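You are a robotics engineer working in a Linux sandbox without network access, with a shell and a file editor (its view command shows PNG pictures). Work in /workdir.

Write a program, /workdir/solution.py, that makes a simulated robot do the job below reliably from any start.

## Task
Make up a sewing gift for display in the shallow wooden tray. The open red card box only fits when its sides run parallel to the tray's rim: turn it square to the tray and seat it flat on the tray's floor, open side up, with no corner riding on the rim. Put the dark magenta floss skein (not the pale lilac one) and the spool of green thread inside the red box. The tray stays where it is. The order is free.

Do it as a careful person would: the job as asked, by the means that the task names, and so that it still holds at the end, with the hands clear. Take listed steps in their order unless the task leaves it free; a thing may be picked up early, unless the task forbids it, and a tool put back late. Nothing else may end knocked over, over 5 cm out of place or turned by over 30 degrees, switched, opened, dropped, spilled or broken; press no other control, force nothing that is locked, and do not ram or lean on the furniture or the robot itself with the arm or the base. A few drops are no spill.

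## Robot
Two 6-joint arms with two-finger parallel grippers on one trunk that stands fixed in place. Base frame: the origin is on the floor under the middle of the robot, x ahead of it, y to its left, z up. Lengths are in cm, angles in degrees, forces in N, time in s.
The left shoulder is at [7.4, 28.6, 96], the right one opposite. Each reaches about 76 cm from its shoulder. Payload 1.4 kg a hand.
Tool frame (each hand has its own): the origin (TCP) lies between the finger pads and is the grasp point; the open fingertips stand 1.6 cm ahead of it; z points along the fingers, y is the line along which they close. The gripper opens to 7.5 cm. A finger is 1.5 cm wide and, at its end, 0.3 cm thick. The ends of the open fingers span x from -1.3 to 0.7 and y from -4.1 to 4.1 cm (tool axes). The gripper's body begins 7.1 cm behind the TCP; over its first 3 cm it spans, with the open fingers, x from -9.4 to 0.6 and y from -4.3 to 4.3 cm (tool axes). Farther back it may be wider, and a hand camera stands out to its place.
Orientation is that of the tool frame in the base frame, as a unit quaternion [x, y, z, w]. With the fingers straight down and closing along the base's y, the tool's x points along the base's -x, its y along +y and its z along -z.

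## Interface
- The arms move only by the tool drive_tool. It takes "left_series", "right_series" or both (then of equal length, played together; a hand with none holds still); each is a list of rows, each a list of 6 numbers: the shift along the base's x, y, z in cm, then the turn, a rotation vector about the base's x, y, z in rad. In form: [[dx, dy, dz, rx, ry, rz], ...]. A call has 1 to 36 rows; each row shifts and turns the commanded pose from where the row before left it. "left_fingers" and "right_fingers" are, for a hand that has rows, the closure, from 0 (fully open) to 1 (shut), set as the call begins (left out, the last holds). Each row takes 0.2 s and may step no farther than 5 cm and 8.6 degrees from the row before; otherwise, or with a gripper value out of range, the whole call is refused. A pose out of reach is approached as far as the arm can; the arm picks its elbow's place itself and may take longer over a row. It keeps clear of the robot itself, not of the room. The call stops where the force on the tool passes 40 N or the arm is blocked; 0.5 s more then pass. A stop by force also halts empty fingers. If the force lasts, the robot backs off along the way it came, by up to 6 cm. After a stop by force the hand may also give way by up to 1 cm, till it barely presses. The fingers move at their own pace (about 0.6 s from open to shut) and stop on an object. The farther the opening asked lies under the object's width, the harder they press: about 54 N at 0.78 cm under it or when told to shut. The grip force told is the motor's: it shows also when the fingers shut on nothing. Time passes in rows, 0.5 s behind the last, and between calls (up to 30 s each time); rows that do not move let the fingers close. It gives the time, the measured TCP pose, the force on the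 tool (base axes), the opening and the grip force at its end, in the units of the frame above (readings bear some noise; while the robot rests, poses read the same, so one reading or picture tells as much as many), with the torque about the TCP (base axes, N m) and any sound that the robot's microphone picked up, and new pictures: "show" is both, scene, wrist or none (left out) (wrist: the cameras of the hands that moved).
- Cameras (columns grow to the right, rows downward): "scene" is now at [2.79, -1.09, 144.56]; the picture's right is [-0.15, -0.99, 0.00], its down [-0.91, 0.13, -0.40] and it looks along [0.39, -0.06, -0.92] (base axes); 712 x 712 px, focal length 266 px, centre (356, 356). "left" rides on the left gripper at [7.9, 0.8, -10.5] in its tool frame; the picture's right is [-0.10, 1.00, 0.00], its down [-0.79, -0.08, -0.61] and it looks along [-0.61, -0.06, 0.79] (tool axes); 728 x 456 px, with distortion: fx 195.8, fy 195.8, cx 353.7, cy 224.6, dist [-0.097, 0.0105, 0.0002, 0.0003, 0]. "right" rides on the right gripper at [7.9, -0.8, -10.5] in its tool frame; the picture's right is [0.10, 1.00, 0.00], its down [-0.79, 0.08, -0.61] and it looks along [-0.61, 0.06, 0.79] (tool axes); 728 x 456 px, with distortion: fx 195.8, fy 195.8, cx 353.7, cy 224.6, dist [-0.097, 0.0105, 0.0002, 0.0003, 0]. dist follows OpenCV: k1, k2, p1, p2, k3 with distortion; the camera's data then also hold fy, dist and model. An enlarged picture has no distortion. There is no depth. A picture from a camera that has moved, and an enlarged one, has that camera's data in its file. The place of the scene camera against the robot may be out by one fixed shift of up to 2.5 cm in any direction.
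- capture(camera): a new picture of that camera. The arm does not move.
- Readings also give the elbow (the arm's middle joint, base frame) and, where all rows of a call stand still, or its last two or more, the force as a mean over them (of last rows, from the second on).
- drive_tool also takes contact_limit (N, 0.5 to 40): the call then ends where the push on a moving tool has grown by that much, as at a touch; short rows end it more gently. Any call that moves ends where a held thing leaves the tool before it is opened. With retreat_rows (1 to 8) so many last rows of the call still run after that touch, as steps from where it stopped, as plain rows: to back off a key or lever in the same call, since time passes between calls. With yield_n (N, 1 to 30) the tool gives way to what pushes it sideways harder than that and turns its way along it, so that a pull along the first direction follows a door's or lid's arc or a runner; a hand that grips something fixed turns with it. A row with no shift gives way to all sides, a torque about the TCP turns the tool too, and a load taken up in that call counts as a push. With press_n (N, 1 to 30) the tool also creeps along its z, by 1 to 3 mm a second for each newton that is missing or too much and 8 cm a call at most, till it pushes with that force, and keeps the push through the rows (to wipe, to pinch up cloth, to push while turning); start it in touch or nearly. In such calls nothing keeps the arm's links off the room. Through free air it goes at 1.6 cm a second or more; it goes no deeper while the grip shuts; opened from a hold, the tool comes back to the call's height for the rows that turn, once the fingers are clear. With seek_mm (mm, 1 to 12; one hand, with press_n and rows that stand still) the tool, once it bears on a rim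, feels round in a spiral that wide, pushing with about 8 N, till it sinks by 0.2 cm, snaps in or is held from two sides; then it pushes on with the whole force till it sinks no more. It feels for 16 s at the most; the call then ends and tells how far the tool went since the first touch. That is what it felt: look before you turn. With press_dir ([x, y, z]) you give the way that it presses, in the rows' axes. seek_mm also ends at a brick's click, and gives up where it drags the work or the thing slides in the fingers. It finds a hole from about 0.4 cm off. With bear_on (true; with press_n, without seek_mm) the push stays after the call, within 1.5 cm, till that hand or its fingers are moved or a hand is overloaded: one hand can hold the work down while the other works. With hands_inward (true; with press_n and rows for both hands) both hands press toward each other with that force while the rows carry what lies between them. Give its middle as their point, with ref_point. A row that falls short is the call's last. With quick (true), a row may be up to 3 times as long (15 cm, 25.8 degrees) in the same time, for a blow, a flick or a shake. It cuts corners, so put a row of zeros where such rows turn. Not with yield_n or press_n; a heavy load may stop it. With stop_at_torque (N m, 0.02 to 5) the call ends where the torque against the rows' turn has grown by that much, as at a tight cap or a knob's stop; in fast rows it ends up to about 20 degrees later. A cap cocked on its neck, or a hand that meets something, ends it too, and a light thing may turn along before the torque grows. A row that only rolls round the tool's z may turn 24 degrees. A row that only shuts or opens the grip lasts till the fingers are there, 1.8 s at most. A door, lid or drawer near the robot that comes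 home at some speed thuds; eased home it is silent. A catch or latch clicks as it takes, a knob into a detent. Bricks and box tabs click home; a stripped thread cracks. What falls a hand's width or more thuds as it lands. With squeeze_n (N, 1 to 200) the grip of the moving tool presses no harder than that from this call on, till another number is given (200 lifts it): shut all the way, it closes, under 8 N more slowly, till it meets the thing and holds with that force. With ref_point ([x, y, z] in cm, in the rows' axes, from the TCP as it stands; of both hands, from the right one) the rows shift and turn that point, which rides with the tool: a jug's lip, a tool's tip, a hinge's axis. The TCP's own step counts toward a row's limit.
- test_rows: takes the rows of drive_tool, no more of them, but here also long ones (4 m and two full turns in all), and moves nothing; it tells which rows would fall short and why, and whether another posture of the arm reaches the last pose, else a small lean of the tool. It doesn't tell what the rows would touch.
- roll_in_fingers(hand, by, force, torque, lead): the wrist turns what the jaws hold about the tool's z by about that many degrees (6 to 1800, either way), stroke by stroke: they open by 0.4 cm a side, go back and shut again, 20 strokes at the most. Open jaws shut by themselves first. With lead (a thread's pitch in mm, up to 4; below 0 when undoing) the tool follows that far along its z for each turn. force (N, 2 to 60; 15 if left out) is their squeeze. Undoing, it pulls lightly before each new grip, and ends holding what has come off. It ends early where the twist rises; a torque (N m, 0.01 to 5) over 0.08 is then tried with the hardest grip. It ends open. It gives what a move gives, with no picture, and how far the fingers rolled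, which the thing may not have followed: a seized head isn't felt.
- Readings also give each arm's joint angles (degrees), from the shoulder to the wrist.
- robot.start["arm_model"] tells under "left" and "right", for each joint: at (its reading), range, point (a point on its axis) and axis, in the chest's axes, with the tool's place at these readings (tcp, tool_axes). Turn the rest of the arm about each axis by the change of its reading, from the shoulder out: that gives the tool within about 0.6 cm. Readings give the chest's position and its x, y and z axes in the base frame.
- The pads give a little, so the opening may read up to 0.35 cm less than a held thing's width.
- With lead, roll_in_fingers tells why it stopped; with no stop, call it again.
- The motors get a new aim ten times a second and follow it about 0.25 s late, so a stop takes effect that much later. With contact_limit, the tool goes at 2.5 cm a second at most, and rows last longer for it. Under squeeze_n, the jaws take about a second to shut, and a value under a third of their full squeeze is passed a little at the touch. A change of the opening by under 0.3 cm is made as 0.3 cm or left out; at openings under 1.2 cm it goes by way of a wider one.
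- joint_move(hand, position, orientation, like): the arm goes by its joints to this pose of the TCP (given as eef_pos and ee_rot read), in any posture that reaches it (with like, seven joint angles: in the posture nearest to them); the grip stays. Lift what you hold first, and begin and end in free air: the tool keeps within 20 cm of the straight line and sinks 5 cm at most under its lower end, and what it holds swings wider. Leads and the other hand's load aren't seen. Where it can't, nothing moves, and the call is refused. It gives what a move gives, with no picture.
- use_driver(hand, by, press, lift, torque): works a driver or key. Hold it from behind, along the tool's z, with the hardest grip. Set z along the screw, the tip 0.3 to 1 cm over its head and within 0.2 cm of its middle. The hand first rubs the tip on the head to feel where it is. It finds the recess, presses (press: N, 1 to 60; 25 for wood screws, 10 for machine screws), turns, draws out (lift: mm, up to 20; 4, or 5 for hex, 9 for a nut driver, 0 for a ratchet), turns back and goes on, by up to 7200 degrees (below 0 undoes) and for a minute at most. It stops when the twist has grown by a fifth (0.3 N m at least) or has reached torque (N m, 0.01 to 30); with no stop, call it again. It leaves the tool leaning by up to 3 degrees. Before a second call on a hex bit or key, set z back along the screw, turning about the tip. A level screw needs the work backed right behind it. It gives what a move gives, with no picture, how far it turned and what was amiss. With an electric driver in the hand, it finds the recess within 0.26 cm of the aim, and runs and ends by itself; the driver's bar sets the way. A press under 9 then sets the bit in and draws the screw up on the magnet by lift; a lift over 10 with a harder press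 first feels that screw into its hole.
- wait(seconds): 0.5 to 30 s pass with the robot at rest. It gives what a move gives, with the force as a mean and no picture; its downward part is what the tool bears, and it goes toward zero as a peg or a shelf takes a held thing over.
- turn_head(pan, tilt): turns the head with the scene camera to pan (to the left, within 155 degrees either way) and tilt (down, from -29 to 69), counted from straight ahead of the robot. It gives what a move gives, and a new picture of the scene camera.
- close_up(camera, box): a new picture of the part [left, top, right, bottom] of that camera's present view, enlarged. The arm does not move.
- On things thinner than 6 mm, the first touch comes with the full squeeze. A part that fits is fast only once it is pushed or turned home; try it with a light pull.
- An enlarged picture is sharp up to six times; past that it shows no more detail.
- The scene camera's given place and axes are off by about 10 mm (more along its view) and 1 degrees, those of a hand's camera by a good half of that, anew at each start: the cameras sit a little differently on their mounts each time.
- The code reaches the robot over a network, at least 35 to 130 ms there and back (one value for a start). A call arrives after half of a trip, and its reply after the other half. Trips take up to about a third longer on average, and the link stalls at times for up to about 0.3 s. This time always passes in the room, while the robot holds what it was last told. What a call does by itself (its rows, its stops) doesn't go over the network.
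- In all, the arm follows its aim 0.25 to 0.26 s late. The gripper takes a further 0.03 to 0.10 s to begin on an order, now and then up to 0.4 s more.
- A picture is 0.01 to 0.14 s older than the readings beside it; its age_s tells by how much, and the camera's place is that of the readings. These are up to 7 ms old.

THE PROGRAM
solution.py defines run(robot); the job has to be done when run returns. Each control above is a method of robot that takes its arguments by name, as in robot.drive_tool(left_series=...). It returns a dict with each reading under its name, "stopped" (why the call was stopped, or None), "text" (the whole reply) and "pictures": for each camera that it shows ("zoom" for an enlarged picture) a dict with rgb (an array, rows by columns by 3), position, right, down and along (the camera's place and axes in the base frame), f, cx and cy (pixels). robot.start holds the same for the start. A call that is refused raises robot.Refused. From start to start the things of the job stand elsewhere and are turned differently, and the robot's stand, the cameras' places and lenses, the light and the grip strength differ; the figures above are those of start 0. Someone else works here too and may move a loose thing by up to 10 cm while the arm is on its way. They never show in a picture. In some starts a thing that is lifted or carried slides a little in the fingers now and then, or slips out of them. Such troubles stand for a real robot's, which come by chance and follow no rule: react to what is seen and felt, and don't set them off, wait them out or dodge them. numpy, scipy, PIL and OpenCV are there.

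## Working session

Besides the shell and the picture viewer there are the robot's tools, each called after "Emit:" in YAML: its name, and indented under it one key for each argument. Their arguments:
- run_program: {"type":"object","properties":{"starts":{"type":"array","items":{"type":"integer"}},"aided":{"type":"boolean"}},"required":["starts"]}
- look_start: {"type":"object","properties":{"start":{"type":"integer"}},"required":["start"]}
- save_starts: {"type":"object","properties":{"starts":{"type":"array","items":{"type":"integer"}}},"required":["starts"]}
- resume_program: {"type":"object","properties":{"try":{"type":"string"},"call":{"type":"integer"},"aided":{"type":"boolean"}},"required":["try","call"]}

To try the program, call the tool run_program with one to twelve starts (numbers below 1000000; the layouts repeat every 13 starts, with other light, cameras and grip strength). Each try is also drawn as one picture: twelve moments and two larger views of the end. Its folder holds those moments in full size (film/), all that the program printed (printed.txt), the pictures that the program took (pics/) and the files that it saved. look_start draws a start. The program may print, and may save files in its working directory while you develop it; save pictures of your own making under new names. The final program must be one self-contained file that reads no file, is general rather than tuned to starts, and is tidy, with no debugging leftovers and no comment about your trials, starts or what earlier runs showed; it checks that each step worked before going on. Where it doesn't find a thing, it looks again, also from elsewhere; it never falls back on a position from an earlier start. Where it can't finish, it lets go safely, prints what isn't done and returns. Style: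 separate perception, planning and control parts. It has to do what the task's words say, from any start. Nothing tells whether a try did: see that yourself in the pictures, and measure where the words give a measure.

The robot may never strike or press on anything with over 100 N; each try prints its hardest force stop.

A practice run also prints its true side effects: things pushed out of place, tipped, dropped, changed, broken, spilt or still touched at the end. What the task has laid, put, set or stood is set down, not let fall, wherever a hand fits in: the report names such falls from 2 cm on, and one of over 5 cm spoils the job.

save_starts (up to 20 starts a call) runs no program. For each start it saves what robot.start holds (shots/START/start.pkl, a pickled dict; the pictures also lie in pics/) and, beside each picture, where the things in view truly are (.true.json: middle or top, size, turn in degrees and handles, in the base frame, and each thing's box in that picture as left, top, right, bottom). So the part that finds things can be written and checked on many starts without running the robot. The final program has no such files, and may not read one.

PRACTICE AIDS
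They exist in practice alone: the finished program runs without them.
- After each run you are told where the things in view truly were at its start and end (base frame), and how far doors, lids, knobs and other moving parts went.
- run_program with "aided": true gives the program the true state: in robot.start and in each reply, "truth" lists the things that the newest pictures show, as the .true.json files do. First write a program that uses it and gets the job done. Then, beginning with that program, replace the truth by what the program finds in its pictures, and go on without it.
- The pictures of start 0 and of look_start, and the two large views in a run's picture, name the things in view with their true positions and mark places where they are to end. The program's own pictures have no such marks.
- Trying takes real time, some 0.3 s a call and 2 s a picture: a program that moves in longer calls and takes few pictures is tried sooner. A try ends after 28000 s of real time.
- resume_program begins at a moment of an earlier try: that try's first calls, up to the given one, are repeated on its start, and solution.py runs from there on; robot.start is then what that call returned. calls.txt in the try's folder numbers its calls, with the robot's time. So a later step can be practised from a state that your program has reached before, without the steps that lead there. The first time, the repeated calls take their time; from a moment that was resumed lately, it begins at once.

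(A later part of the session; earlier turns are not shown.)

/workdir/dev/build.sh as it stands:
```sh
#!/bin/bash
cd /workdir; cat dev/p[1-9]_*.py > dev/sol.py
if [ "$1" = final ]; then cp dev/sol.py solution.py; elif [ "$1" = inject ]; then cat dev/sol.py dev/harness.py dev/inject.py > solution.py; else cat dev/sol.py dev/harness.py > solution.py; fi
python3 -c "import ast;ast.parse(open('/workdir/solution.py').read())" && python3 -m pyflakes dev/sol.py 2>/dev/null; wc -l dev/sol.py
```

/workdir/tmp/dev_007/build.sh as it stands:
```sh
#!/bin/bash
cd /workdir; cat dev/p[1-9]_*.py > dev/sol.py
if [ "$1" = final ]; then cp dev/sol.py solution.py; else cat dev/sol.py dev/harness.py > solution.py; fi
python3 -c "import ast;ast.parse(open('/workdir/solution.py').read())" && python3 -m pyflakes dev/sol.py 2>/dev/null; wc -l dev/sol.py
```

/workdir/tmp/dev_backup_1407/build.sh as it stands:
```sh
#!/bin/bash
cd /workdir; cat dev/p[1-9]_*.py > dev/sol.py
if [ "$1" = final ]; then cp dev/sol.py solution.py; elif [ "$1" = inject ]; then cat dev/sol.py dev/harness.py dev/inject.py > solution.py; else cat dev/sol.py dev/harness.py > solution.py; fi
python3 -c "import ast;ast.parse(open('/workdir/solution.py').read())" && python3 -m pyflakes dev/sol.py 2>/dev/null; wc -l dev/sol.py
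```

Emit:
run_program:
  starts: [0,1,2,3,4,5]
  aided: true

```text
start 0: the program ran to its end; ended at 350 s after 195 calls; force stops 0; side effects: none; picture: runs/021_start0/film.png
truly, at the start (base frame, cm): red gift box middle [45.9, -28.7, 77.7], turned -78.0 degrees; floss tray top [53.5, -1.0, 76.3], turned -90.0 degrees; magenta floss skein middle [48.7, 22.9, 76.7], turned 6.0 degrees; red gift box top [45.9, -28.7, 76.1], turned -78.0 degrees; thread spool middle [42.7, -16.0, 78.1], turned 58.0 degrees; floss tray middle [53.5, -1.0, 77.1], turned -90.0 degrees
truly, at the end (base frame, cm): red gift box middle [53.4, -1.3, 78.1], turned -90.0 degrees; floss tray top [53.5, -1.0, 76.3], turned -90.0 degrees; magenta floss skein middle [53.5, -1.6, 76.7], turned -93.0 degrees; red gift box top [53.4, -1.3, 76.5], turned -90.0 degrees; thread spool middle [42.7, -16.0, 78.1], turned 58.0 degrees
truly, parts that move: seed bead organiser lid turns from 0 (shut) to 180 (open) degrees: 180 at the start, 180 to 180 on the way, 180 at the end; lint roller drum turns from 0 (shut) to 360 (open) degrees: -0 at the start, -0 to -0 on the way, -0 at the end; cut bead organiser lid turns from 0 (shut) to 180 (open) degrees: 180 at the start, 180 to 180 on the way, 180 at the end; light box power button slides from 0 (shut) to 2 (open) mm: -0 at the start, -0 to -0 on the way, -0 at the end; small hoop thumbscrew turns from 0 (shut) to 1440 (open) degrees: 0 at the start, 0 to 0 on the way, 0 at the end
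set aside box right [ 47.3 -29.3  77.6  -0.   -0.  -78.3] -> [ 52.  -29.   77.6  -0.    0.  -90. ]
set aside skein left [ 50.7  22.5  77.6   0.    0.  -39.1] -> [ 49.   16.   77.6   0.    0.  -45. ]
Trouble with the spool: no hand can take the spool to its place. Looking again.
Trouble with the spool: no hand can take the spool to its place. Looking again.
Trouble with the spool: no hand can take the spool to its place. Looking again.
Trouble with the spool: no hand can take the spool to its place. Looking again.
Trouble with the spool: no hand can take the spool to its place. Looking again.
Not done: the spool of green thread is not in the box.

start 1: the program ran to its end; ended at 471 s after 222 calls; force stops 0; side effects: none; picture: runs/021_start1/film.png
truly, at the start (base frame, cm): red gift box middle [44.7, -31.4, 77.7], turned 37.0 degrees; floss tray top [44.7, 11.1, 76.3], turned -110.0 degrees; magenta floss skein middle [45.4, 36.4, 76.7], turned 28.0 degrees; red gift box top [44.7, -31.4, 76.1], turned 37.0 degrees; thread spool middle [47.8, -17.9, 78.1], turned 27.0 degrees; floss tray middle [44.7, 11.1, 77.1], turned -110.0 degrees; order card middle [39.5, -77.5, 76.0], turned -93.0 degrees
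truly, at the end (base frame, cm): red gift box middle [44.8, 10.7, 78.1], turned 70.0 degrees; floss tray top [44.7, 11.1, 76.3], turned -110.0 degrees; magenta floss skein middle [45.0, 10.8, 77.2], turned 75.0 degrees; red gift box top [44.8, 10.7, 76.5], turned 70.0 degrees; thread spool middle [43.4, 15.3, 78.7], turned 24.0 degrees; floss tray middle [44.7, 11.1, 77.1], turned -110.0 degrees; order card middle [39.5, -77.5, 76.0], turned -93.0 degrees
truly, parts that move: seed bead organiser lid turns from 0 (shut) to 180 (open) degrees: 180 at the start, 180 to 180 on the way, 180 at the end; lint roller drum turns from 0 (shut) to 360 (open) degrees: -0 at the start, -0 to -0 on the way, -0 at the end; cut bead organiser lid turns from 0 (shut) to 180 (open) degrees: 180 at the start, 180 to 180 on the way, 180 at the end; spray bottle trigger turns from 0 (shut) to 20 (open) degrees: -0 at the start, -0 to -0 on the way, -0 at the end; light box power button slides from 0 (shut) to 2 (open) mm: -0 at the start, -0 to -0 on the way, -0 at the end; small hoop thumbscrew turns from 0 (shut) to 1440 (open) degrees: 0 at the start, 0 to 0 on the way, 0 at the end
set aside box right [ 43.9 -29.2  75.1   0.    0.   38.1] -> [40.  -8.  75.2  0.  -0.  45. ]
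set aside skein left [ 44.1  38.8  75.2   0.    0.  -16.2] -> [43.  28.  75.2  0.   0.  -0. ]
set aside spool right [ 46.9 -15.7  75.1  -0.4  -0.3  -0. ] -> [43.  -2.  75.2 -0.  -0.  -0. ]
Done: the box is seated in the tray, with the skein and the spool in it.

start 2: the program ran to its end; ended at 349 s after 180 calls; force stops 0; side effects: none; picture: runs/021_start2/film.png
truly, at the start (base frame, cm): red gift box middle [42.1, -22.3, 77.7], turned 30.0 degrees; floss tray top [53.5, 4.0, 76.3], turned -90.0 degrees; magenta floss skein middle [44.7, 36.0, 76.7], turned 45.0 degrees; red gift box top [42.1, -22.3, 76.1], turned 30.0 degrees; thread spool middle [40.2, 5.3, 78.1], turned 19.0 degrees; floss tray middle [53.5, 4.0, 77.1], turned -90.0 degrees; order card middle [39.5, -77.5, 76.0], turned -93.0 degrees
truly, at the end (base frame, cm): red gift box middle [53.6, 3.7, 78.1], turned 90.0 degrees; floss tray top [53.5, 4.0, 76.3], turned -90.0 degrees; magenta floss skein middle [54.4, 3.5, 77.2], turned -4.0 degrees; red gift box top [53.6, 3.7, 76.5], turned 90.0 degrees; thread spool middle [40.2, 5.3, 78.1], turned 19.0 degrees; order card middle [39.5, -77.5, 76.0], turned -93.0 degrees
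truly, parts that move: seed bead organiser lid turns from 0 (shut) to 180 (open) degrees: 180 at the start, 180 to 180 on the way, 180 at the end; lint roller drum turns from 0 (shut) to 360 (open) degrees: -0 at the start, -0 to -0 on the way, -0 at the end; cut bead organiser lid turns from 0 (shut) to 180 (open) degrees: 180 at the start, 180 to 180 on the way, 180 at the end; spray bottle trigger turns from 0 (shut) to 20 (open) degrees: -0 at the start, -0 to -0 on the way, -0 at the end; light box power button slides from 0 (shut) to 2 (open) mm: -0 at the start, -0 to -0 on the way, -0 at the end
set aside box right [ 41.3 -23.4  76.8  -0.   -0.   29.7] -> [ 37.  -11.   76.8   0.    0.   45. ]
set aside skein left [43.9 35.1 76.8  0.   0.   0.4] -> [ 43.   22.   76.8   0.    0.  -45. ]
Trouble with the spool: no hand can take the spool to its place. Looking again.
Trouble with the spool: no hand can take the spool to its place. Looking again.
Trouble with the spool: no hand can take the spool to its place. Looking again.
Trouble with the spool: no hand can take the spool to its place. Looking again.
Trouble with the spool: no hand can take the spool to its place. Looking again.
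Not done: the spool of green thread is not in the box.

start 3: the program ran to its end; ended at 402 s after 215 calls; force stops 0; side effects: none; picture: runs/021_start3/film.png
truly, at the start (base frame, cm): red gift box middle [48.7, -31.4, 77.7], turned 99.0 degrees; floss tray top [58.5, -1.0, 76.3], turned -90.0 degrees; magenta floss skein middle [57.9, 26.4, 76.7], turned -160.0 degrees; red gift box top [48.7, -31.4, 76.1], turned 99.0 degrees; thread spool middle [50.7, -16.5, 78.1], turned 141.0 degrees; floss tray middle [58.5, -1.0, 77.1], turned -90.0 degrees
truly, at the end (base frame, cm): red gift box middle [58.8, -0.8, 78.1], turned 89.0 degrees; floss tray top [58.5, -1.0, 76.3], turned -90.0 degrees; magenta floss skein middle [59.7, -1.6, 77.2], turned 174.0 degrees; red gift box top [58.8, -0.8, 76.5], turned 89.0 degrees; thread spool middle [50.7, -16.5, 78.1], turned 141.0 degrees
truly, parts that move: cut bead organiser lid turns from 0 (shut) to 180 (open) degrees: 180 at the start, 180 to 180 on the way, 180 at the end; seed bead organiser lid turns from 0 (shut) to 180 (open) degrees: 180 at the start, 180 to 180 on the way, 180 at the end; light box power button slides from 0 (shut) to 2 (open) mm: -0 at the start, -0 to -0 on the way, -0 at the end; lint roller drum turns from 0 (shut) to 360 (open) degrees: -0 at the start, -0 to -0 on the way, -0 at the end; small hoop thumbscrew turns from 0 (shut) to 1440 (open) degrees: 0 at the start, 0 to 0 on the way, 0 at the end
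set aside box right [ 47.5 -32.   76.2  -0.   -0.  -81.3] -> [ 46.  -29.   76.2   0.    0.  -90. ]
Trouble with the box: the box does not show where it was. Looking again.
set aside skein left [ 57.8  26.   76.2   0.    0.  154.5] -> [ 55.   16.   76.2   0.    0.  135. ]
Trouble with the spool: no hand can take the spool to its place. Looking again.
Trouble with the spool: no hand can take the spool to its place. Looking again.
Trouble with the spool: no hand can take the spool to its place. Looking again.
Trouble with the spool: no hand can take the spool to its place. Looking again.
Trouble with the spool: no hand can take the spool to its place. Looking again.
Not done: the spool of green thread is not in the box.

start 4: the program ran to its end; ended at 365 s after 185 calls; force stops 0; side effects: none; picture: runs/021_start4/film.png
truly, at the start (base frame, cm): red gift box middle [47.6, -22.4, 77.7], turned 40.0 degrees; floss tray top [55.8, 3.6, 76.3], turned 1.0 degrees; magenta floss skein middle [47.7, 29.4, 76.7], turned -112.0 degrees; red gift box top [47.6, -22.4, 76.1], turned 40.0 degrees; thread spool middle [40.7, 6.0, 78.1], turned -21.0 degrees; order card middle [44.5, -72.5, 76.0], turned -93.0 degrees; floss tray middle [55.8, 3.6, 77.1], turned 1.0 degrees
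truly, at the end (base frame, cm): red gift box middle [57.0, 3.5, 78.1], turned 0.0 degrees; floss tray top [55.8, 3.5, 76.3], turned 1.0 degrees; magenta floss skein middle [57.3, 3.5, 77.2], turned -176.0 degrees; red gift box top [57.0, 3.5, 76.5], turned 0.0 degrees; thread spool middle [40.7, 6.0, 78.1], turned -21.0 degrees; order card middle [44.5, -72.5, 76.0], turned -93.0 degrees; brown gift box lid middle [57.5, -73.0, 79.0], turned -90.0 degrees
truly, parts that move: seed bead organiser lid turns from 0 (shut) to 180 (open) degrees: 180 at the start, 180 to 180 on the way, 180 at the end; cut bead organiser lid turns from 0 (shut) to 180 (open) degrees: 180 at the start, 180 to 180 on the way, 180 at the end; spray bottle trigger turns from 0 (shut) to 20 (open) degrees: -0 at the start, -0 to -0 on the way, -0 at the end
set aside box right [ 49.4 -22.7  76.4  -0.   -0.   40.1] -> [ 46.  -20.   76.4   0.   -0.   -0. ]
set aside skein left [  49.6   29.4   76.4   -0.    -0.  -156.2] -> [ 46.   16.   76.4   0.    0.  180. ]
Trouble with the spool: no hand can take the spool to its place. Looking again.
Trouble with the spool: no hand can take the spool to its place. Looking again.
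Trouble with the spool: no hand can take the spool to its place. Looking again.
Trouble with the spool: no hand can take the spool to its place. Looking again.
Trouble with the spool: no hand can take the spool to its place. Looking again.
Not done: the spool of green thread is not in the box.

start 5: the program ran to its end; ended at 481 s after 225 calls; force stops 0; side effects: none; picture: runs/021_start5/film.png
truly, at the start (base frame, cm): red gift box middle [47.0, -30.6, 77.7], turned 23.0 degrees; floss tray top [52.8, 4.2, 76.3], turned -92.0 degrees; magenta floss skein middle [54.0, 36.7, 76.7], turned 58.0 degrees; red gift box top [47.0, -30.6, 76.1], turned 23.0 degrees; thread spool middle [36.3, -17.2, 78.1], turned 79.0 degrees; floss tray middle [52.8, 4.2, 77.1], turned -92.0 degrees; order card middle [39.5, -77.5, 76.0], turned -93.0 degrees; brown gift box lid middle [52.5, -78.0, 79.0], turned -90.0 degrees
truly, at the end (base frame, cm): red gift box middle [52.8, 4.7, 78.1], turned 88.0 degrees; floss tray top [52.8, 4.2, 76.3], turned -92.0 degrees; magenta floss skein middle [52.8, 4.4, 77.2], turned -8.0 degrees; red gift box top [52.8, 4.7, 76.5], turned 88.0 degrees; thread spool middle [50.0, 1.8, 78.7], turned 76.0 degrees; order card middle [39.5, -77.5, 76.0], turned -93.0 degrees
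truly, parts that move: seed bead organiser lid turns from 0 (shut) to 180 (open) degrees: 180 at the start, 180 to 180 on the way, 180 at the end; lint roller drum turns from 0 (shut) to 360 (open) degrees: -0 at the start, -0 to -0 on the way, -0 at the end; cut bead organiser lid turns from 0 (shut) to 180 (open) degrees: 180 at the start, 180 to 180 on the way, 180 at the end; spray bottle trigger turns from 0 (shut) to 20 (open) degrees: -0 at the start, -0 to -0 on the way, -0 at the end; light box power button slides from 0 (shut) to 2 (open) mm: -0 at the start, -0 to -0 on the way, -0 at the end
set aside box right [ 46.4 -32.5  76.6   0.   -0.   21.8] -> [ 49.  -20.   76.6  -0.    0.   45. ]
set aside skein left [54.6 34.9 76.6  0.   0.  12.7] -> [49.  16.  76.6  0.   0.   0. ]
set aside spool right [ 35.9 -19.   76.6  -0.3  -0.3  -0. ] -> [ 43.  -11.   76.6   0.    0.   -0. ]
Done: the box is seated in the tray, with the skein and the spool in it.
```

```bash
cd /workdir; grep -v '^      #' runs/021_start3/trace.txt | cut -c1-260 | head -40; cat runs/021_start3/printed.txt | head -20
```

```text
scene 76.18 tray[57.93 -1.7  76.18  0.    0.   89.12] box[ 47.53 -32.03  76.23  -0.    -0.   -81.32] skein[ 57.78  25.99  76.18   0.     0.   154.41] spool[ 49.84 -17.16  76.15  -0.27  -0.37   0.  ] ['box', 'skein', 'spool']
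plan box right 0.4 [  -7.42   -0.44    2.85 -116.4   116.4    20.53]
errors right [-1.07 -0.61  0.08] [-1.57 -0.87  1.34] cam [ 1.25  0.11 -1.59]
plan box right 0.9 [  -7.42   -0.44    2.85 -116.4   116.4    20.53]
   held box [   0.22   -7.48    2.58  116.33 -117.44  -20.68] at [ 47.87 -31.76  83.25   0.26  -0.28 -80.22]
   held box [   0.2    -7.46    2.56  116.19 -117.57  -20.7 ] at [ 46.07 -28.96  83.07  -0.01  -0.14 -90.08]
   relax [ 0.06  0.73  1.1  -1.82 -0.13 -0.04] touch_down
scene 76.18 tray[57.93 -1.7  76.18  0.    0.   89.12] box[ 46.07 -29.08  76.21   0.01   0.05  89.73] skein[ 57.82  25.98  76.18   0.     0.   154.43] spool[ 49.84 -17.16  76.15  -0.27  -0.37   0.  ] ['box', 'skein', 'spool']
plan box right 0.9 [ -7.43   2.67   2.75 110.4  110.4  -29.58]
errors right [-0.97 -0.57  0.01] [-1.51 -0.7   1.36] cam [ 1.25  0.11 -1.59]
plan box right 0.9 [ -7.43   2.67   2.75 110.4  110.4  -29.58]
Trouble with the box: the box does not show where it was. Looking again.
scene 76.18 tray[57.93 -1.7  76.18  0.    0.   89.12] box[ 47.01 -38.97  76.12   0.    -0.01  94.02] skein[ 57.81  25.98  76.18   0.     0.   154.43] spool[ 49.83 -17.16  76.15  -0.31  -0.32   0.  ] ['box', 'skein', 'spool']
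plan box right 0.9 [ -7.42   2.67   2.75 110.4  110.4  -29.58]
errors right [-1.04 -0.77 -0.09] [-1.83 -0.75  1.42] cam [ 1.25  0.11 -1.59]
plan box right 0.9 [ -7.42   2.67   2.75 110.4  110.4  -29.58]
   held box [  -0.97    7.47    3.67 -111.71 -109.47   28.6 ] at [ 47.08 -38.94  82.88  -0.35   0.3   94.45]
   held box [  -0.99    7.47    3.66 -111.72 -109.48   28.62] at [58.92 -1.89 83.03  0.32 -0.02 89.56]
   tray fit 70 0.83 [57.96 -1.8  76.18  0.01 -0.01 89.13]
   held box [  -0.77    7.5     3.85 -110.04 -108.02   30.87] at [58.39 -1.51 79.72 -4.92 -4.68 89.24]
   tray fit 66 0.94 [57.95 -1.84 76.18  0.04 -0.03 88.84]
   held box [  -0.76    7.5     3.86 -110.05 -107.99   30.83] at [58.76 -1.52 78.16 -7.34 -6.64 88.74]
   tray fit 52 0.79 [57.8  -1.76 76.15  0.05 -0.09 88.87]
   held box [  -0.78    7.5     3.84 -110.03 -107.93   30.86] at [57.82 -1.36 78.21 -6.82 -7.22 88.73]
   tray fit 48 0.74 [57.98 -1.78 76.14  0.08 -0.13 88.8 ]
   held box [  -0.77    7.5     3.85 -110.11 -107.92   30.76] at [57.95 -1.35 77.81 -4.68 -4.74 88.67]
   tray fit 50 0.77 [58.01 -1.9  76.13  0.11 -0.17 88.74]
   held box [  -0.75    7.5     3.86 -110.08 -107.84   30.76] at [57.93 -1.77 77.01 -2.39 -2.36 88.84]
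   tray fit 54 0.82 [58.13 -2.04 76.13  0.14 -0.21 88.81]
   relax [-0.18  0.78  0.91 -0.95 -0.05  0.07] touch_down
   held box [  -0.74    7.5     3.86 -110.06 -107.85   30.8 ] at [58.16 -1.58 76.57  0.14 -0.75 88.99]
   tray fit 50 0.78 [58.09 -2.03 76.12  0.14 -0.24 88.98]
scene 76.18 tray[57.86 -1.71 76.18  0.    0.   89.1 ] box[57.8  -1.33 76.74  0.2   0.03 88.65] skein[ 57.78  25.98  76.18   0.     0.   154.48] spool[ 49.82 -17.17  76.15  -0.37  -0.32  -0.  ] ['skein', 'spool']
plan skein left 1.9 [   0.44    0.      1.35 -177.27    0.     31.26]
errors left [-0.54 -0.41 -0.46] [2.47 1.11 1.04] cam [-0.26  0.1  -0.34]
plan skein left 1.8 [   0.44    0.      1.35 -177.27    0.     31.26]
   relax [-0.17  0.8   1.07 -2.02  0.46  0.03] touch_down
   held skein [  -0.01   -0.23    1.44 -177.22   -1.28   31.39] at [ 57.22  25.55  83.36   0.31  -0.02 154.21]
   held skein [  -0.03   -0.3     1.45 -177.19   -1.52   31.39] at [ 54.95  16.06  83.98  -0.51   0.48 135.16]
   relax [ 0.15 -0.77  1.94 -1.45  0.04 -0.3 ] touch_down
set aside box right [ 47.5 -32.   76.2  -0.   -0.  -81.3] -> [ 46.  -29.   76.2   0.    0.  -90. ]
Trouble with the box: the box does not show where it was. Looking again.
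set aside skein left [ 57.8  26.   76.2   0.    0.  154.5] -> [ 55.   16.   76.2   0.    0.  135. ]
Trouble with the spool: no hand can take the spool to its place. Looking again.
Trouble with the spool: no hand can take the spool to its place. Looking again.
Trouble with the spool: no hand can take the spool to its place. Looking again.
Trouble with the spool: no hand can take the spool to its place. Looking again.
Trouble with the spool: no hand can take the spool to its place. Looking again.
Not done: the spool of green thread is not in the box.
```

View /workdir/runs/021_start1/film.png

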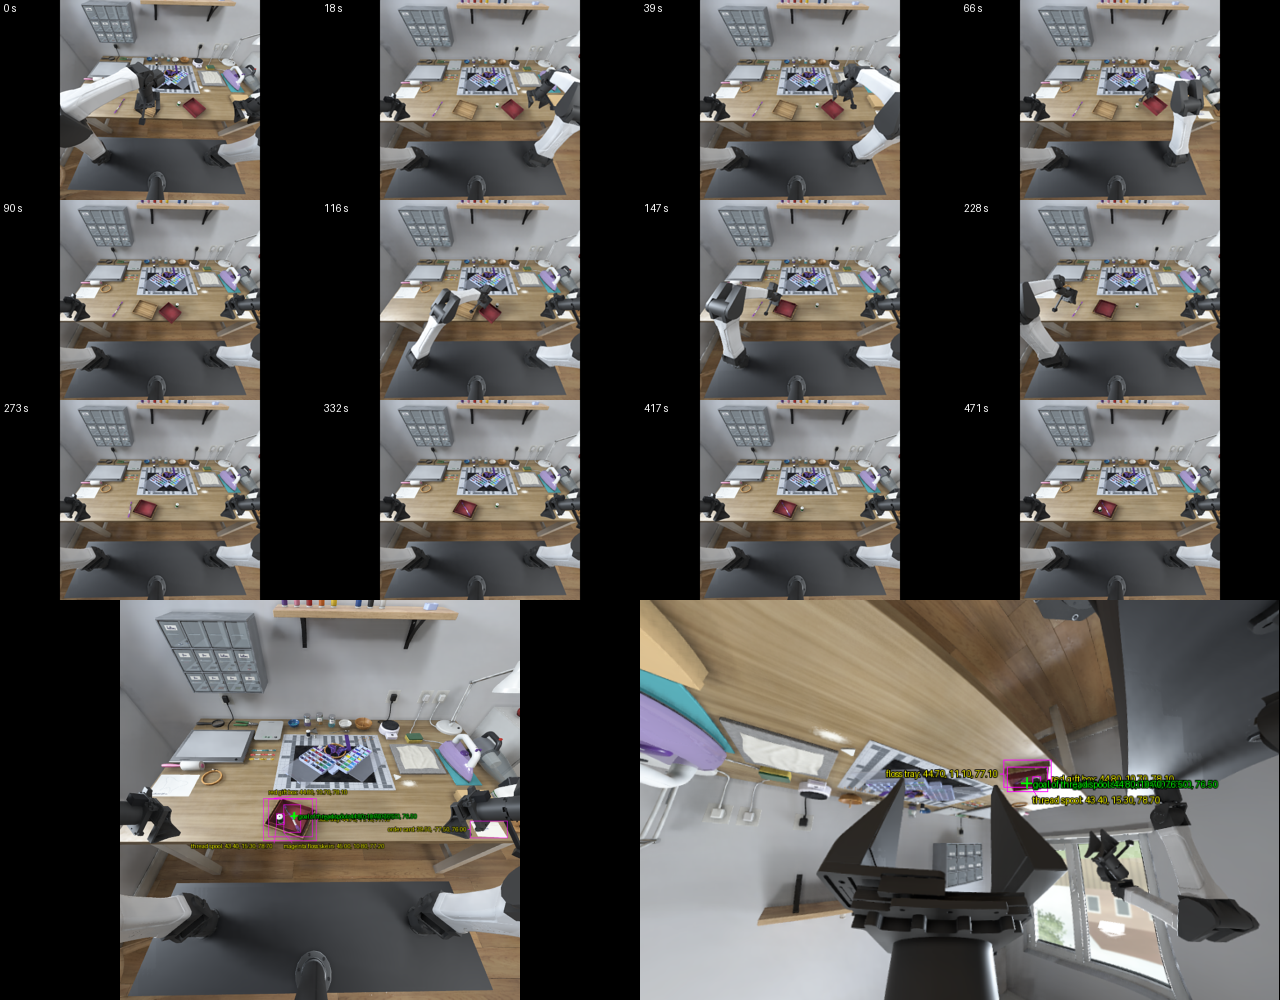

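```bash
cd /workdir; grep -l "left the tool\|thud" runs/*/trace.txt runs/*/printed.txt 2>/dev/null | grep -v "01[5-9]_" | head -20; echo; grep -h "^Trouble" runs/0{10,11,12,13,14,20}_*/printed.txt | sed 's/[0-9.]\+/N/g' | sort | uniq -c | sort -rn; nproc
(timeout 560 python3 dev/t42.py "range(240,380)" > tmp/t42b.txt 2>&1); cat tmp/t42b.txt | cut -c1-200
```

```text
runs/013_start64/trace.txt
runs/013_start65/trace.txt
runs/013_start66/trace.txt
runs/013_start67/trace.txt
runs/013_start68/trace.txt
runs/013_start69/trace.txt
runs/013_start70/trace.txt
runs/013_start71/trace.txt
runs/013_start72/trace.txt
runs/014_start66/trace.txt
runs/014_start73/trace.txt
runs/014_start74/trace.txt
runs/014_start75/trace.txt
runs/014_start76/trace.txt
runs/014_start77/trace.txt
runs/014_start78/trace.txt
runs/014_start79/trace.txt
runs/014_start80/trace.txt
runs/014_start81/trace.txt
runs/013_start64/printed.txt

     10 Trouble with the skein: the left hand was stopped: the held thing left the toolN Looking againN
     10 Trouble with the box: the box does not show where it wasN Looking againN
      8 Trouble with the spool: the fingers missed the spoolN Looking againN
      5 Trouble with the box: the right hand was stopped: the held thing left the toolN Looking againN
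      4 Trouble with the spool: the right hand was stopped: the held thing left the toolN Looking againN
      3 Trouble with the skein: the skein is no longer where it wasN Looking againN
      3 Trouble with the skein: the left hand was stopped: stopped in row N (left hand): the held thing left the tool; the commanded pose is now the measured oneN Looking againN
      2 Trouble with the spool: the spool does not show where it wasN Looking againN
      2 Trouble with the box: the box is no longer where it wasN Looking againN
      1 Trouble with the spool: the right hand does not get where it shouldN Looking againN
      1 Trouble with the skein: the skein does not show where it wasN Looking againN
      1 Trouble with the skein: the left hand's camera does not show the boxN Looking againN
      1 Trouble with the box: the tray does not show under the boxN Looking againN
2
140 layouts; infeasible 3 costly 20
241  [100.9   0.7   0.4] tray(58,9,17) box(45,-21,-107) skein(51,27,-81) spool(36,-5,0) STOP box right [  46.  -11. -135.]
244  [inf] tray(53,-8,144) box(54,30,17) skein(58,-36,91) spool(56,18,0)
257  [100.5   0.4   0.2] tray(58,11,71) box(47,-29,-76) skein(43,35,12) spool(45,-4,0) STOP box right [ 43. -17. -90.]
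269 skein [101.1   1.3   0.4] tray(60,7,41) box(51,-31,6) skein(48,36,-40) spool(45,3,0) STOP box right [ 49. -14.   0.]
274  [13.   2.   1.8] tray(60,0,41) box(48,-23,51) skein(56,32,-110) spool(36,2,0)
275  [101.9   1.6   0.9] tray(59,9,86) box(41,-34,-104) skein(63,35,-132) spool(44,-11,0) STOP box right [ 55. -11. -90.]
293  [101.    1.4   0.2] tray(54,10,-141) box(45,-32,81) skein(64,37,160) spool(38,-7,0) STOP box right [ 43. -17.  45.]
295 skein [104.8   0.4   1.9] tray(57,12,16) box(45,-31,32) skein(55,31,31) spool(47,-14,0) STOP box right [ 43. -26.   0.]
313 skein [102.3   1.1   2. ] tray(58,5,69) box(55,-35,-26) skein(52,37,149) spool(47,-16,0) STOP box right [ 58. -23. -45.]
317  [101.    1.8   1. ] tray(59,0,26) box(56,-24,76) skein(46,27,-139) spool(37,-10,0) STOP box right [43. 10. 45.]
318 spool [inf] tray(59,8,-112) box(55,-34,101) skein(53,31,-80) spool(52,-11,0)
326  [100.5   1.6   5.8] tray(58,10,-116) box(43,-33,97) skein(62,35,111) spool(56,-13,0) STOP box right [ 43. -17.  90.]
327 box [12.3  1.9  0.5] tray(48,11,38) box(54,-41,48) skein(63,38,66) spool(56,-5,0)
330 skein [100.1   0.8   0.4] tray(60,11,0) box(53,-31,152) skein(59,27,-168) spool(39,-15,0) STOP box right [ 49.  -5. 180.]
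332 spool [100.7   0.    0.2] tray(55,-10,151) box(42,32,-101) skein(47,-25,-4) spool(40,5,0) STOP box left [ 40.  16. 180.]
352 skein [101.2   0.4   1.6] tray(54,-11,131) box(54,32,-39) skein(42,-36,95) spool(40,18,0) STOP box left [ 49.  10. -45.]
355  [100.2   0.9   0.2] tray(60,9,4) box(45,-27,157) skein(48,37,-128) spool(44,4,0) STOP box right [ 43.  -8. 180.]
365  [102.9   0.6   0.9] tray(59,9,-167) box(52,-34,-66) skein(51,24,27) spool(42,-15,0) STOP box right [ 55. -11.   0.]
372  [inf] tray(55,-7,138) box(44,34,-178) skein(65,-34,-170) spool(43,16,0)
379 skein [ 1.1 12.2  0.4] tray(52,6,139) box(45,-35,177) skein(72,22,-125) spool(42,-12,0)
```

```bash
cd /workdir; grep -H "stopped in row" runs/*/printed.txt | cut -c1-200; echo; grep -H "fingers missed" runs/0{10,11,12,20}_*/printed.txt | cut -c1-150
```

```text
runs/005_start15/printed.txt:limit t 36.3 cmd [ 42. -42.  76.] p [ 41.56 -41.96  79.48] rot [-0.21  0.55 -0.15] F [-0.2, 0.0, -0.1] w 2.2 0.0 stopped in row 3 (right hand): the force on the tool chang
runs/005_start15/printed.txt:limit t 41.5 cmd [ 42. -42.  76.] p [ 42.31 -42.13  77.22] rot [-0.23 -0.15 -0.04] F [-0.3, 0.5, 0.9] w 2.2 0.4 stopped in row 13 (right hand): the force on the tool chang
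runs/007_start1/printed.txt:      #109 t152 l d[-0.13  0.01 -0.91] r[-2.1 -4.7 -0.2] -> [46.97 18.85 79.13] F[-0.3  0.9  2. ] w1.63 stopped in row 5 (left hand): the force on the tool passed its limit
runs/007_start1/printed.txt:TROUBLE with the box: the left hand was stopped: stopped in row 5 (left hand): the force on the tool passed its limit at 45 N (the readings are from after the stop); the co
runs/009_start30/printed.txt:Trouble with the skein: the left hand was stopped: stopped in row 1 (left hand): the force on the tool passed its limit at 40 N (the readings are from after the stop); the
runs/013_start66/printed.txt:Trouble with the skein: the left hand was stopped: stopped in row 1 (left hand): the held thing left the tool; the commanded pose is now the measured one. Looking again.
runs/014_start75/printed.txt:Trouble with the skein: the left hand was stopped: stopped in row 1 (left hand): the held thing left the tool; the commanded pose is now the measured one. Looking again.
runs/014_start81/printed.txt:Trouble with the skein: the left hand was stopped: stopped in row 2 (left hand): the held thing left the tool; the commanded pose is now the measured one. Looking again.
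runs/015_start81/printed.txt:Trouble with the skein: the left hand was stopped: stopped in row 1 (left hand): the held thing left the tool; the commanded pose is now the measured one. Looking again.
runs/016_start82/printed.txt:Trouble with the skein: the left hand was stopped: stopped in row 12 (left hand): the held thing left the tool; the commanded pose is now the measured one. Looking again.
```

```bash
cd /workdir; sed -i "\$ s/.*/_NAMES, _PART = ['skein', 'box', 'spool', 'skein'], (0.3, 0.9)/" dev/inject.py; tail -1 dev/inject.py; dev/build.sh inject
```

```text
_NAMES, _PART = ['skein', 'box', 'spool', 'skein'], (0.3, 0.9)
1696 dev/sol.py
```

Emit:
run_program:
  starts: [87,40,41,42,43,44,45,46,47,48]
  aided: true

```text
start 87: the program ran to its end; ended at 292 s after 167 calls; force stops 0; side effects: none; picture: runs/022_start87/film.png
truly, at the start (base frame, cm): red gift box middle [53.5, -33.2, 77.7], turned -159.0 degrees; floss tray top [51.5, 3.3, 76.3], turned -150.0 degrees; magenta floss skein middle [65.7, 29.7, 76.7], turned 69.0 degrees; red gift box top [53.5, -33.2, 76.1], turned -159.0 degrees; thread spool middle [54.7, -14.0, 78.1], turned 36.0 degrees; floss tray middle [51.5, 3.3, 77.1], turned -150.0 degrees
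truly, at the end (base frame, cm): red gift box middle [52.0, 3.5, 78.1], turned -151.0 degrees; floss tray top [51.4, 3.5, 76.3], turned -151.0 degrees; magenta floss skein middle [52.4, 4.0, 77.2], turned 34.0 degrees; red gift box top [52.0, 3.5, 76.5], turned -151.0 degrees; thread spool middle [50.5, -0.2, 78.7], turned 102.0 degrees
truly, parts that move: cut bead organiser lid turns from 0 (shut) to 180 (open) degrees: 180 at the start, 180 to 180 on the way, 180 at the end; seed bead organiser lid turns from 0 (shut) to 180 (open) degrees: 180 at the start, 180 to 180 on the way, 180 at the end; light box power button slides from 0 (shut) to 2 (open) mm: -0 at the start, -0 to -0 on the way, -0 at the end; small hoop thumbscrew turns from 0 (shut) to 1440 (open) degrees: 0 at the start, 0 to 0 on the way, 0 at the end; lint roller drum turns from 0 (shut) to 360 (open) degrees: -0 at the start, -0 to -0 on the way, -0 at the end
inject {'name': np.str_('spool'), 'part': 0.5133861707848899}
Trouble with the spool: the right hand was stopped: the held thing left the tool. Looking again.
Done: the box is seated in the tray, with the skein and the spool in it.

start 40: the program ran to its end; ended at 282 s after 168 calls; force stops 0; side effects: none; picture: runs/022_start40/film.png
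truly, at the start (base frame, cm): red gift box middle [44.7, -31.4, 77.7], turned 37.0 degrees; floss tray top [44.7, 11.1, 76.3], turned -110.0 degrees; magenta floss skein middle [45.4, 36.4, 76.7], turned 28.0 degrees; red gift box top [44.7, -31.4, 76.1], turned 37.0 degrees; thread spool middle [47.8, -17.9, 78.1], turned 27.0 degrees; floss tray middle [44.7, 11.1, 77.1], turned -110.0 degrees; order card middle [39.5, -77.5, 76.0], turned -93.0 degrees
truly, at the end (base frame, cm): red gift box middle [44.9, 11.6, 78.1], turned 70.0 degrees; floss tray top [44.7, 11.1, 76.3], turned -110.0 degrees; magenta floss skein middle [45.1, 11.9, 77.2], turned 80.0 degrees; red gift box top [44.9, 11.6, 76.5], turned 70.0 degrees; thread spool middle [45.7, 8.3, 78.7], turned 20.0 degrees; floss tray middle [44.7, 11.1, 77.1], turned -110.0 degrees; order card middle [39.5, -77.5, 76.0], turned -93.0 degrees
truly, parts that move: seed bead organiser lid turns from 0 (shut) to 180 (open) degrees: 180 at the start, 180 to 180 on the way, 180 at the end; lint roller drum turns from 0 (shut) to 360 (open) degrees: -0 at the start, -0 to -0 on the way, -0 at the end; cut bead organiser lid turns from 0 (shut) to 180 (open) degrees: 180 at the start, 180 to 180 on the way, 180 at the end; spray bottle trigger turns from 0 (shut) to 20 (open) degrees: -0 at the start, -0 to -0 on the way, -0 at the end; small hoop thumbscrew turns from 0 (shut) to 1440 (open) degrees: 0 at the start, 0 to 0 on the way, 0 at the end; light box power button slides from 0 (shut) to 2 (open) mm: -0 at the start, -0 to -0 on the way, -0 at the end
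inject {'name': np.str_('spool'), 'part': 0.4790633802029698}
Trouble with the spool: the right hand was stopped: the held thing left the tool. Looking again.
Done: the box is seated in the tray, with the skein and the spool in it.

start 41: the program ran to its end; ended at 313 s after 182 calls; force stops 0; side effects: none; picture: runs/022_start41/film.png
truly, at the start (base frame, cm): red gift box middle [42.1, -22.3, 77.7], turned 30.0 degrees; floss tray top [53.5, 4.0, 76.3], turned -90.0 degrees; magenta floss skein middle [44.7, 36.0, 76.7], turned 45.0 degrees; red gift box top [42.1, -22.3, 76.1], turned 30.0 degrees; thread spool middle [40.2, 5.3, 78.1], turned 19.0 degrees; floss tray middle [53.5, 4.0, 77.1], turned -90.0 degrees; order card middle [39.5, -77.5, 76.0], turned -93.0 degrees
truly, at the end (base frame, cm): red gift box middle [53.3, 4.3, 78.1], turned 90.0 degrees; floss tray top [53.2, 4.0, 76.3], turned -90.0 degrees; magenta floss skein middle [53.2, 4.1, 76.7], turned -93.0 degrees; red gift box top [53.3, 4.3, 76.5], turned 90.0 degrees; thread spool middle [50.5, 1.4, 78.7], turned 19.0 degrees; order card middle [39.5, -77.5, 76.0], turned -93.0 degrees
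truly, parts that move: seed bead organiser lid turns from 0 (shut) to 180 (open) degrees: 180 at the start, 180 to 180 on the way, 180 at the end; lint roller drum turns from 0 (shut) to 360 (open) degrees: -0 at the start, -0 to -0 on the way, -0 at the end; cut bead organiser lid turns from 0 (shut) to 180 (open) degrees: 180 at the start, 180 to 180 on the way, 180 at the end; spray bottle trigger turns from 0 (shut) to 20 (open) degrees: -0 at the start, -0 to -0 on the way, -0 at the end; small hoop thumbscrew turns from 0 (shut) to 1440 (open) degrees: 0 at the start, 0 to 0 on the way, 0 at the end; light box power button slides from 0 (shut) to 2 (open) mm: -0 at the start, -0 to -0 on the way, -0 at the end
inject {'name': np.str_('skein'), 'part': 0.4823430526102446}
Trouble with the box: the box does not show where it was. Looking again.
Trouble with the skein: the left hand was stopped: the held thing left the tool. Looking again.
Done: the box is seated in the tray, with the skein and the spool in it.

start 42: the program ran to its end; ended at 311 s after 185 calls; force stops 0; side effects: none; picture: runs/022_start42/film.png
truly, at the start (base frame, cm): red gift box middle [48.7, -31.4, 77.7], turned 99.0 degrees; floss tray top [58.5, -1.0, 76.3], turned -90.0 degrees; magenta floss skein middle [57.9, 26.4, 76.7], turned -160.0 degrees; red gift box top [48.7, -31.4, 76.1], turned 99.0 degrees; thread spool middle [50.7, -16.5, 78.1], turned 141.0 degrees; floss tray middle [58.5, -1.0, 77.1], turned -90.0 degrees; order card middle [44.5, -82.5, 76.0], turned -93.0 degrees
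truly, at the end (base frame, cm): red gift box middle [58.8, -0.7, 78.1], turned 89.0 degrees; floss tray top [58.5, -1.0, 76.3], turned -90.0 degrees; magenta floss skein middle [59.3, -1.1, 77.2], turned -88.0 degrees; red gift box top [58.8, -0.7, 76.5], turned 89.0 degrees; thread spool middle [55.6, -0.3, 78.7], turned 139.0 degrees
truly, parts that move: cut bead organiser lid turns from 0 (shut) to 180 (open) degrees: 180 at the start, 180 to 180 on the way, 180 at the end; seed bead organiser lid turns from 0 (shut) to 180 (open) degrees: 180 at the start, 180 to 180 on the way, 180 at the end; light box power button slides from 0 (shut) to 2 (open) mm: -0 at the start, -0 to -0 on the way, -0 at the end; lint roller drum turns from 0 (shut) to 360 (open) degrees: -0 at the start, -0 to -0 on the way, -0 at the end
inject {'name': np.str_('skein'), 'part': 0.5886314349204536}
Trouble with the skein: the skein does not show where it was. Looking again.
Trouble with the skein: the left hand was stopped: the held thing left the tool. Looking again.
Done: the box is seated in the tray, with the skein and the spool in it.

start 43: the program ran to its end; ended at 288 s after 177 calls; force stops 0; side effects: none; picture: runs/022_start43/film.png
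truly, at the start (base frame, cm): red gift box middle [47.6, -22.4, 77.7], turned 40.0 degrees; floss tray top [55.8, 3.6, 76.3], turned 1.0 degrees; magenta floss skein middle [47.7, 29.4, 76.7], turned -112.0 degrees; red gift box top [47.6, -22.4, 76.1], turned 40.0 degrees; thread spool middle [40.7, 6.0, 78.1], turned -21.0 degrees; order card middle [44.5, -72.5, 76.0], turned -93.0 degrees; floss tray middle [55.8, 3.6, 77.1], turned 1.0 degrees
truly, at the end (base frame, cm): red gift box middle [56.8, 4.0, 78.1], turned -179.0 degrees; floss tray top [55.8, 3.6, 76.3], turned 1.0 degrees; magenta floss skein middle [57.1, 4.0, 77.2], turned -94.0 degrees; red gift box top [56.8, 4.0, 76.5], turned -179.0 degrees; thread spool middle [52.9, 7.4, 78.7], turned -19.0 degrees; order card middle [44.5, -72.5, 76.0], turned -93.0 degrees; brown gift box lid middle [57.5, -73.0, 79.0], turned -90.0 degrees
truly, parts that move: seed bead organiser lid turns from 0 (shut) to 180 (open) degrees: 180 at the start, 180 to 180 on the way, 180 at the end; cut bead organiser lid turns from 0 (shut) to 180 (open) degrees: 180 at the start, 180 to 180 on the way, 180 at the end; spray bottle trigger turns from 0 (shut) to 20 (open) degrees: -0 at the start, -0 to -0 on the way, -0 at the end
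inject {'name': np.str_('box'), 'part': 0.8429510443202988}
Trouble with the box: the right hand was stopped: the held thing left the tool. Looking again.
Done: the box is seated in the tray, with the skein and the spool in it.

start 44: the program ran to its end; ended at 239 s after 137 calls; force stops 0; side effects: none; picture: runs/022_start44/film.png
truly, at the start (base frame, cm): red gift box middle [47.0, -30.6, 77.7], turned 23.0 degrees; floss tray top [52.8, 4.2, 76.3], turned -92.0 degrees; magenta floss skein middle [54.0, 36.7, 76.7], turned 58.0 degrees; red gift box top [47.0, -30.6, 76.1], turned 23.0 degrees; thread spool middle [36.3, -17.2, 78.1], turned 79.0 degrees; floss tray middle [52.8, 4.2, 77.1], turned -92.0 degrees; order card middle [39.5, -77.5, 76.0], turned -93.0 degrees; brown gift box lid middle [52.5, -78.0, 79.0], turned -90.0 degrees
truly, at the end (base frame, cm): red gift box middle [52.7, 4.1, 78.1], turned 87.0 degrees; floss tray top [52.8, 4.2, 76.3], turned -92.0 degrees; magenta floss skein middle [52.6, 4.1, 77.2], turned 94.0 degrees; red gift box top [52.7, 4.1, 76.5], turned 87.0 degrees; thread spool middle [49.7, 1.5, 78.0], turned 73.0 degrees; order card middle [39.5, -77.5, 76.0], turned -93.0 degrees
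truly, parts that move: seed bead organiser lid turns from 0 (shut) to 180 (open) degrees: 180 at the start, 180 to 180 on the way, 180 at the end; lint roller drum turns from 0 (shut) to 360 (open) degrees: -0 at the start, -0 to -0 on the way, -0 at the end; cut bead organiser lid turns from 0 (shut) to 180 (open) degrees: 180 at the start, 180 to 180 on the way, 180 at the end; spray bottle trigger turns from 0 (shut) to 20 (open) degrees: -0 at the start, -0 to -0 on the way, -0 at the end; light box power button slides from 0 (shut) to 2 (open) mm: -0 at the start, -0 to -0 on the way, -0 at the end
inject {'name': np.str_('spool'), 'part': 0.6418534582378109}
Trouble with the spool: the left hand was stopped: the held thing left the tool. Looking again.
Done: the box is seated in the tray, with the skein and the spool in it.

start 45: the program ran to its end; ended at 315 s after 173 calls; force stops 0; side effects: none; picture: runs/022_start45/film.png
truly, at the start (base frame, cm): red gift box middle [50.6, -24.5, 77.7], turned -74.0 degrees; floss tray top [43.4, 10.5, 76.3], turned -35.0 degrees; magenta floss skein middle [55.5, 37.2, 76.7], turned -4.0 degrees; red gift box top [50.6, -24.5, 76.1], turned -74.0 degrees; thread spool middle [43.3, -5.5, 78.1], turned 4.0 degrees; floss tray middle [43.4, 10.5, 77.1], turned -35.0 degrees; order card middle [39.5, -77.5, 76.0], turned -93.0 degrees
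truly, at the end (base frame, cm): red gift box middle [44.1, 10.1, 78.1], turned -35.0 degrees; floss tray top [43.4, 10.5, 76.3], turned -35.0 degrees; magenta floss skein middle [44.1, 10.0, 77.2], turned -28.0 degrees; red gift box top [44.1, 10.1, 76.5], turned -35.0 degrees; thread spool middle [39.4, 10.3, 78.7], turned -3.0 degrees; order card middle [39.5, -77.5, 76.0], turned -93.0 degrees; floss tray middle [43.4, 10.5, 77.1], turned -35.0 degrees
truly, parts that move: seed bead organiser lid turns from 0 (shut) to 180 (open) degrees: 180 at the start, 180 to 180 on the way, 180 at the end; lint roller drum turns from 0 (shut) to 360 (open) degrees: -0 at the start, -0 to -0 on the way, -0 at the end; cut bead organiser lid turns from 0 (shut) to 180 (open) degrees: 180 at the start, 180 to 180 on the way, 180 at the end; spray bottle trigger turns from 0 (shut) to 20 (open) degrees: -0 at the start, -0 to -0 on the way, -0 at the end; small hoop thumbscrew turns from 0 (shut) to 1440 (open) degrees: 0 at the start, 0 to 0 on the way, 0 at the end; light box power button slides from 0 (shut) to 2 (open) mm: -0 at the start, -0 to -0 on the way, -0 at the end
inject {'name': np.str_('skein'), 'part': 0.3726461672885154}
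Trouble with the skein: the left hand was stopped: the held thing left the tool. Looking again.
Done: the box is seated in the tray, with the skein and the spool in it.

start 46: the program ran to its end; ended at 213 s after 128 calls; force stops 0; side effects: thread spool was let fall 5 cm into its place; picture: runs/022_start46/film.png
truly, at the start (base frame, cm): red gift box middle [44.9, -33.3, 77.7], turned -31.0 degrees; floss tray top [53.5, -1.0, 76.3], turned -90.0 degrees; magenta floss skein middle [49.7, 28.7, 76.7], turned 170.0 degrees; red gift box top [44.9, -33.3, 76.1], turned -31.0 degrees; thread spool middle [37.4, -7.2, 78.1], turned -128.0 degrees; floss tray middle [53.5, -1.0, 77.1], turned -90.0 degrees; order card middle [39.5, -82.5, 76.0], turned -93.0 degrees
truly, at the end (base frame, cm): red gift box middle [53.5, -0.8, 78.1], turned -90.0 degrees; floss tray top [53.5, -1.0, 76.3], turned -90.0 degrees; magenta floss skein middle [53.7, -0.8, 77.2], turned 176.0 degrees; red gift box top [53.5, -0.8, 76.5], turned -90.0 degrees; thread spool middle [50.5, -4.1, 78.7], turned -128.0 degrees
truly, parts that move: seed bead organiser lid turns from 0 (shut) to 180 (open) degrees: 180 at the start, 180 to 180 on the way, 180 at the end; lint roller drum turns from 0 (shut) to 360 (open) degrees: -0 at the start, -0 to -0 on the way, -0 at the end; cut bead organiser lid turns from 0 (shut) to 180 (open) degrees: 180 at the start, 180 to 180 on the way, 180 at the end; spray bottle trigger turns from 0 (shut) to 20 (open) degrees: -0 at the start, -0 to -0 on the way, -0 at the end; light box power button slides from 0 (shut) to 2 (open) mm: -0 at the start, -0 to -0 on the way, -0 at the end
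inject {'name': np.str_('spool'), 'part': 0.8958685923198317}
Trouble with the spool: the right hand was stopped: the held thing left the tool. Looking again.
Done: the box is seated in the tray, with the skein and the spool in it.

start 47: the program ran to its end; ended at 310 s after 180 calls; force stops 0; side effects: none; picture: runs/022_start47/film.png
truly, at the start (base frame, cm): red gift box middle [45.9, -26.8, 77.7], turned -34.0 degrees; floss tray top [53.5, -1.0, 76.3], turned -90.0 degrees; magenta floss skein middle [49.4, 31.6, 76.7], turned -32.0 degrees; red gift box top [45.9, -26.8, 76.1], turned -34.0 degrees; thread spool middle [42.0, 3.2, 78.1], turned -137.0 degrees; floss tray middle [53.5, -1.0, 77.1], turned -90.0 degrees; order card middle [39.5, -82.5, 76.0], turned -93.0 degrees
truly, at the end (base frame, cm): red gift box middle [53.9, -0.9, 78.1], turned -90.0 degrees; floss tray top [53.5, -1.0, 76.3], turned -90.0 degrees; magenta floss skein middle [53.4, -1.9, 77.2], turned -3.0 degrees; red gift box top [53.9, -0.9, 76.5], turned -90.0 degrees; thread spool middle [50.2, -5.3, 78.7], turned -138.0 degrees
truly, parts that move: seed bead organiser lid turns from 0 (shut) to 180 (open) degrees: 180 at the start, 180 to 180 on the way, 180 at the end; lint roller drum turns from 0 (shut) to 360 (open) degrees: -0 at the start, -0 to -0 on the way, -0 at the end; cut bead organiser lid turns from 0 (shut) to 180 (open) degrees: 180 at the start, 180 to 180 on the way, 180 at the end; spray bottle trigger turns from 0 (shut) to 20 (open) degrees: -0 at the start, -0 to -0 on the way, -0 at the end; light box power button slides from 0 (shut) to 2 (open) mm: -0 at the start, -0 to -0 on the way, -0 at the end
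inject {'name': np.str_('skein'), 'part': 0.6585121193029675}
Trouble with the box: the box does not show where it was. Looking again.
Trouble with the skein: the left hand was stopped: the held thing left the tool. Looking again.
Done: the box is seated in the tray, with the skein and the spool in it.

start 48: the program ran to its end; ended at 302 s after 172 calls; force stops 0; side effects: none; picture: runs/022_start48/film.png
truly, at the start (base frame, cm): red gift box middle [53.5, -33.2, 77.7], turned -159.0 degrees; floss tray top [51.5, 3.3, 76.3], turned -150.0 degrees; magenta floss skein middle [65.7, 29.7, 76.7], turned 69.0 degrees; red gift box top [53.5, -33.2, 76.1], turned -159.0 degrees; thread spool middle [54.7, -14.0, 78.1], turned 36.0 degrees; floss tray middle [51.5, 3.3, 77.1], turned -150.0 degrees
truly, at the end (base frame, cm): red gift box middle [52.5, 3.8, 78.1], turned -150.0 degrees; floss tray top [51.6, 3.3, 76.3], turned -150.0 degrees; magenta floss skein middle [53.1, 3.8, 77.2], turned 39.0 degrees; red gift box top [52.5, 3.8, 76.5], turned -150.0 degrees; thread spool middle [51.2, 0.0, 77.9], turned 119.0 degrees
truly, parts that move: cut bead organiser lid turns from 0 (shut) to 180 (open) degrees: 180 at the start, 180 to 180 on the way, 180 at the end; seed bead organiser lid turns from 0 (shut) to 180 (open) degrees: 180 at the start, 180 to 180 on the way, 180 at the end; light box power button slides from 0 (shut) to 2 (open) mm: -0 at the start, -0 to -0 on the way, -0 at the end; small hoop thumbscrew turns from 0 (shut) to 1440 (open) degrees: 0 at the start, 0 to 0 on the way, 0 at the end; lint roller drum turns from 0 (shut) to 360 (open) degrees: -0 at the start, -0 to -0 on the way, -0 at the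 end
inject {'name': np.str_('spool'), 'part': 0.3001430629010243}
Trouble with the spool: the right hand was stopped: the held thing left the tool. Looking again.
Done: the box is seated in the tray, with the skein and the spool in it.
```

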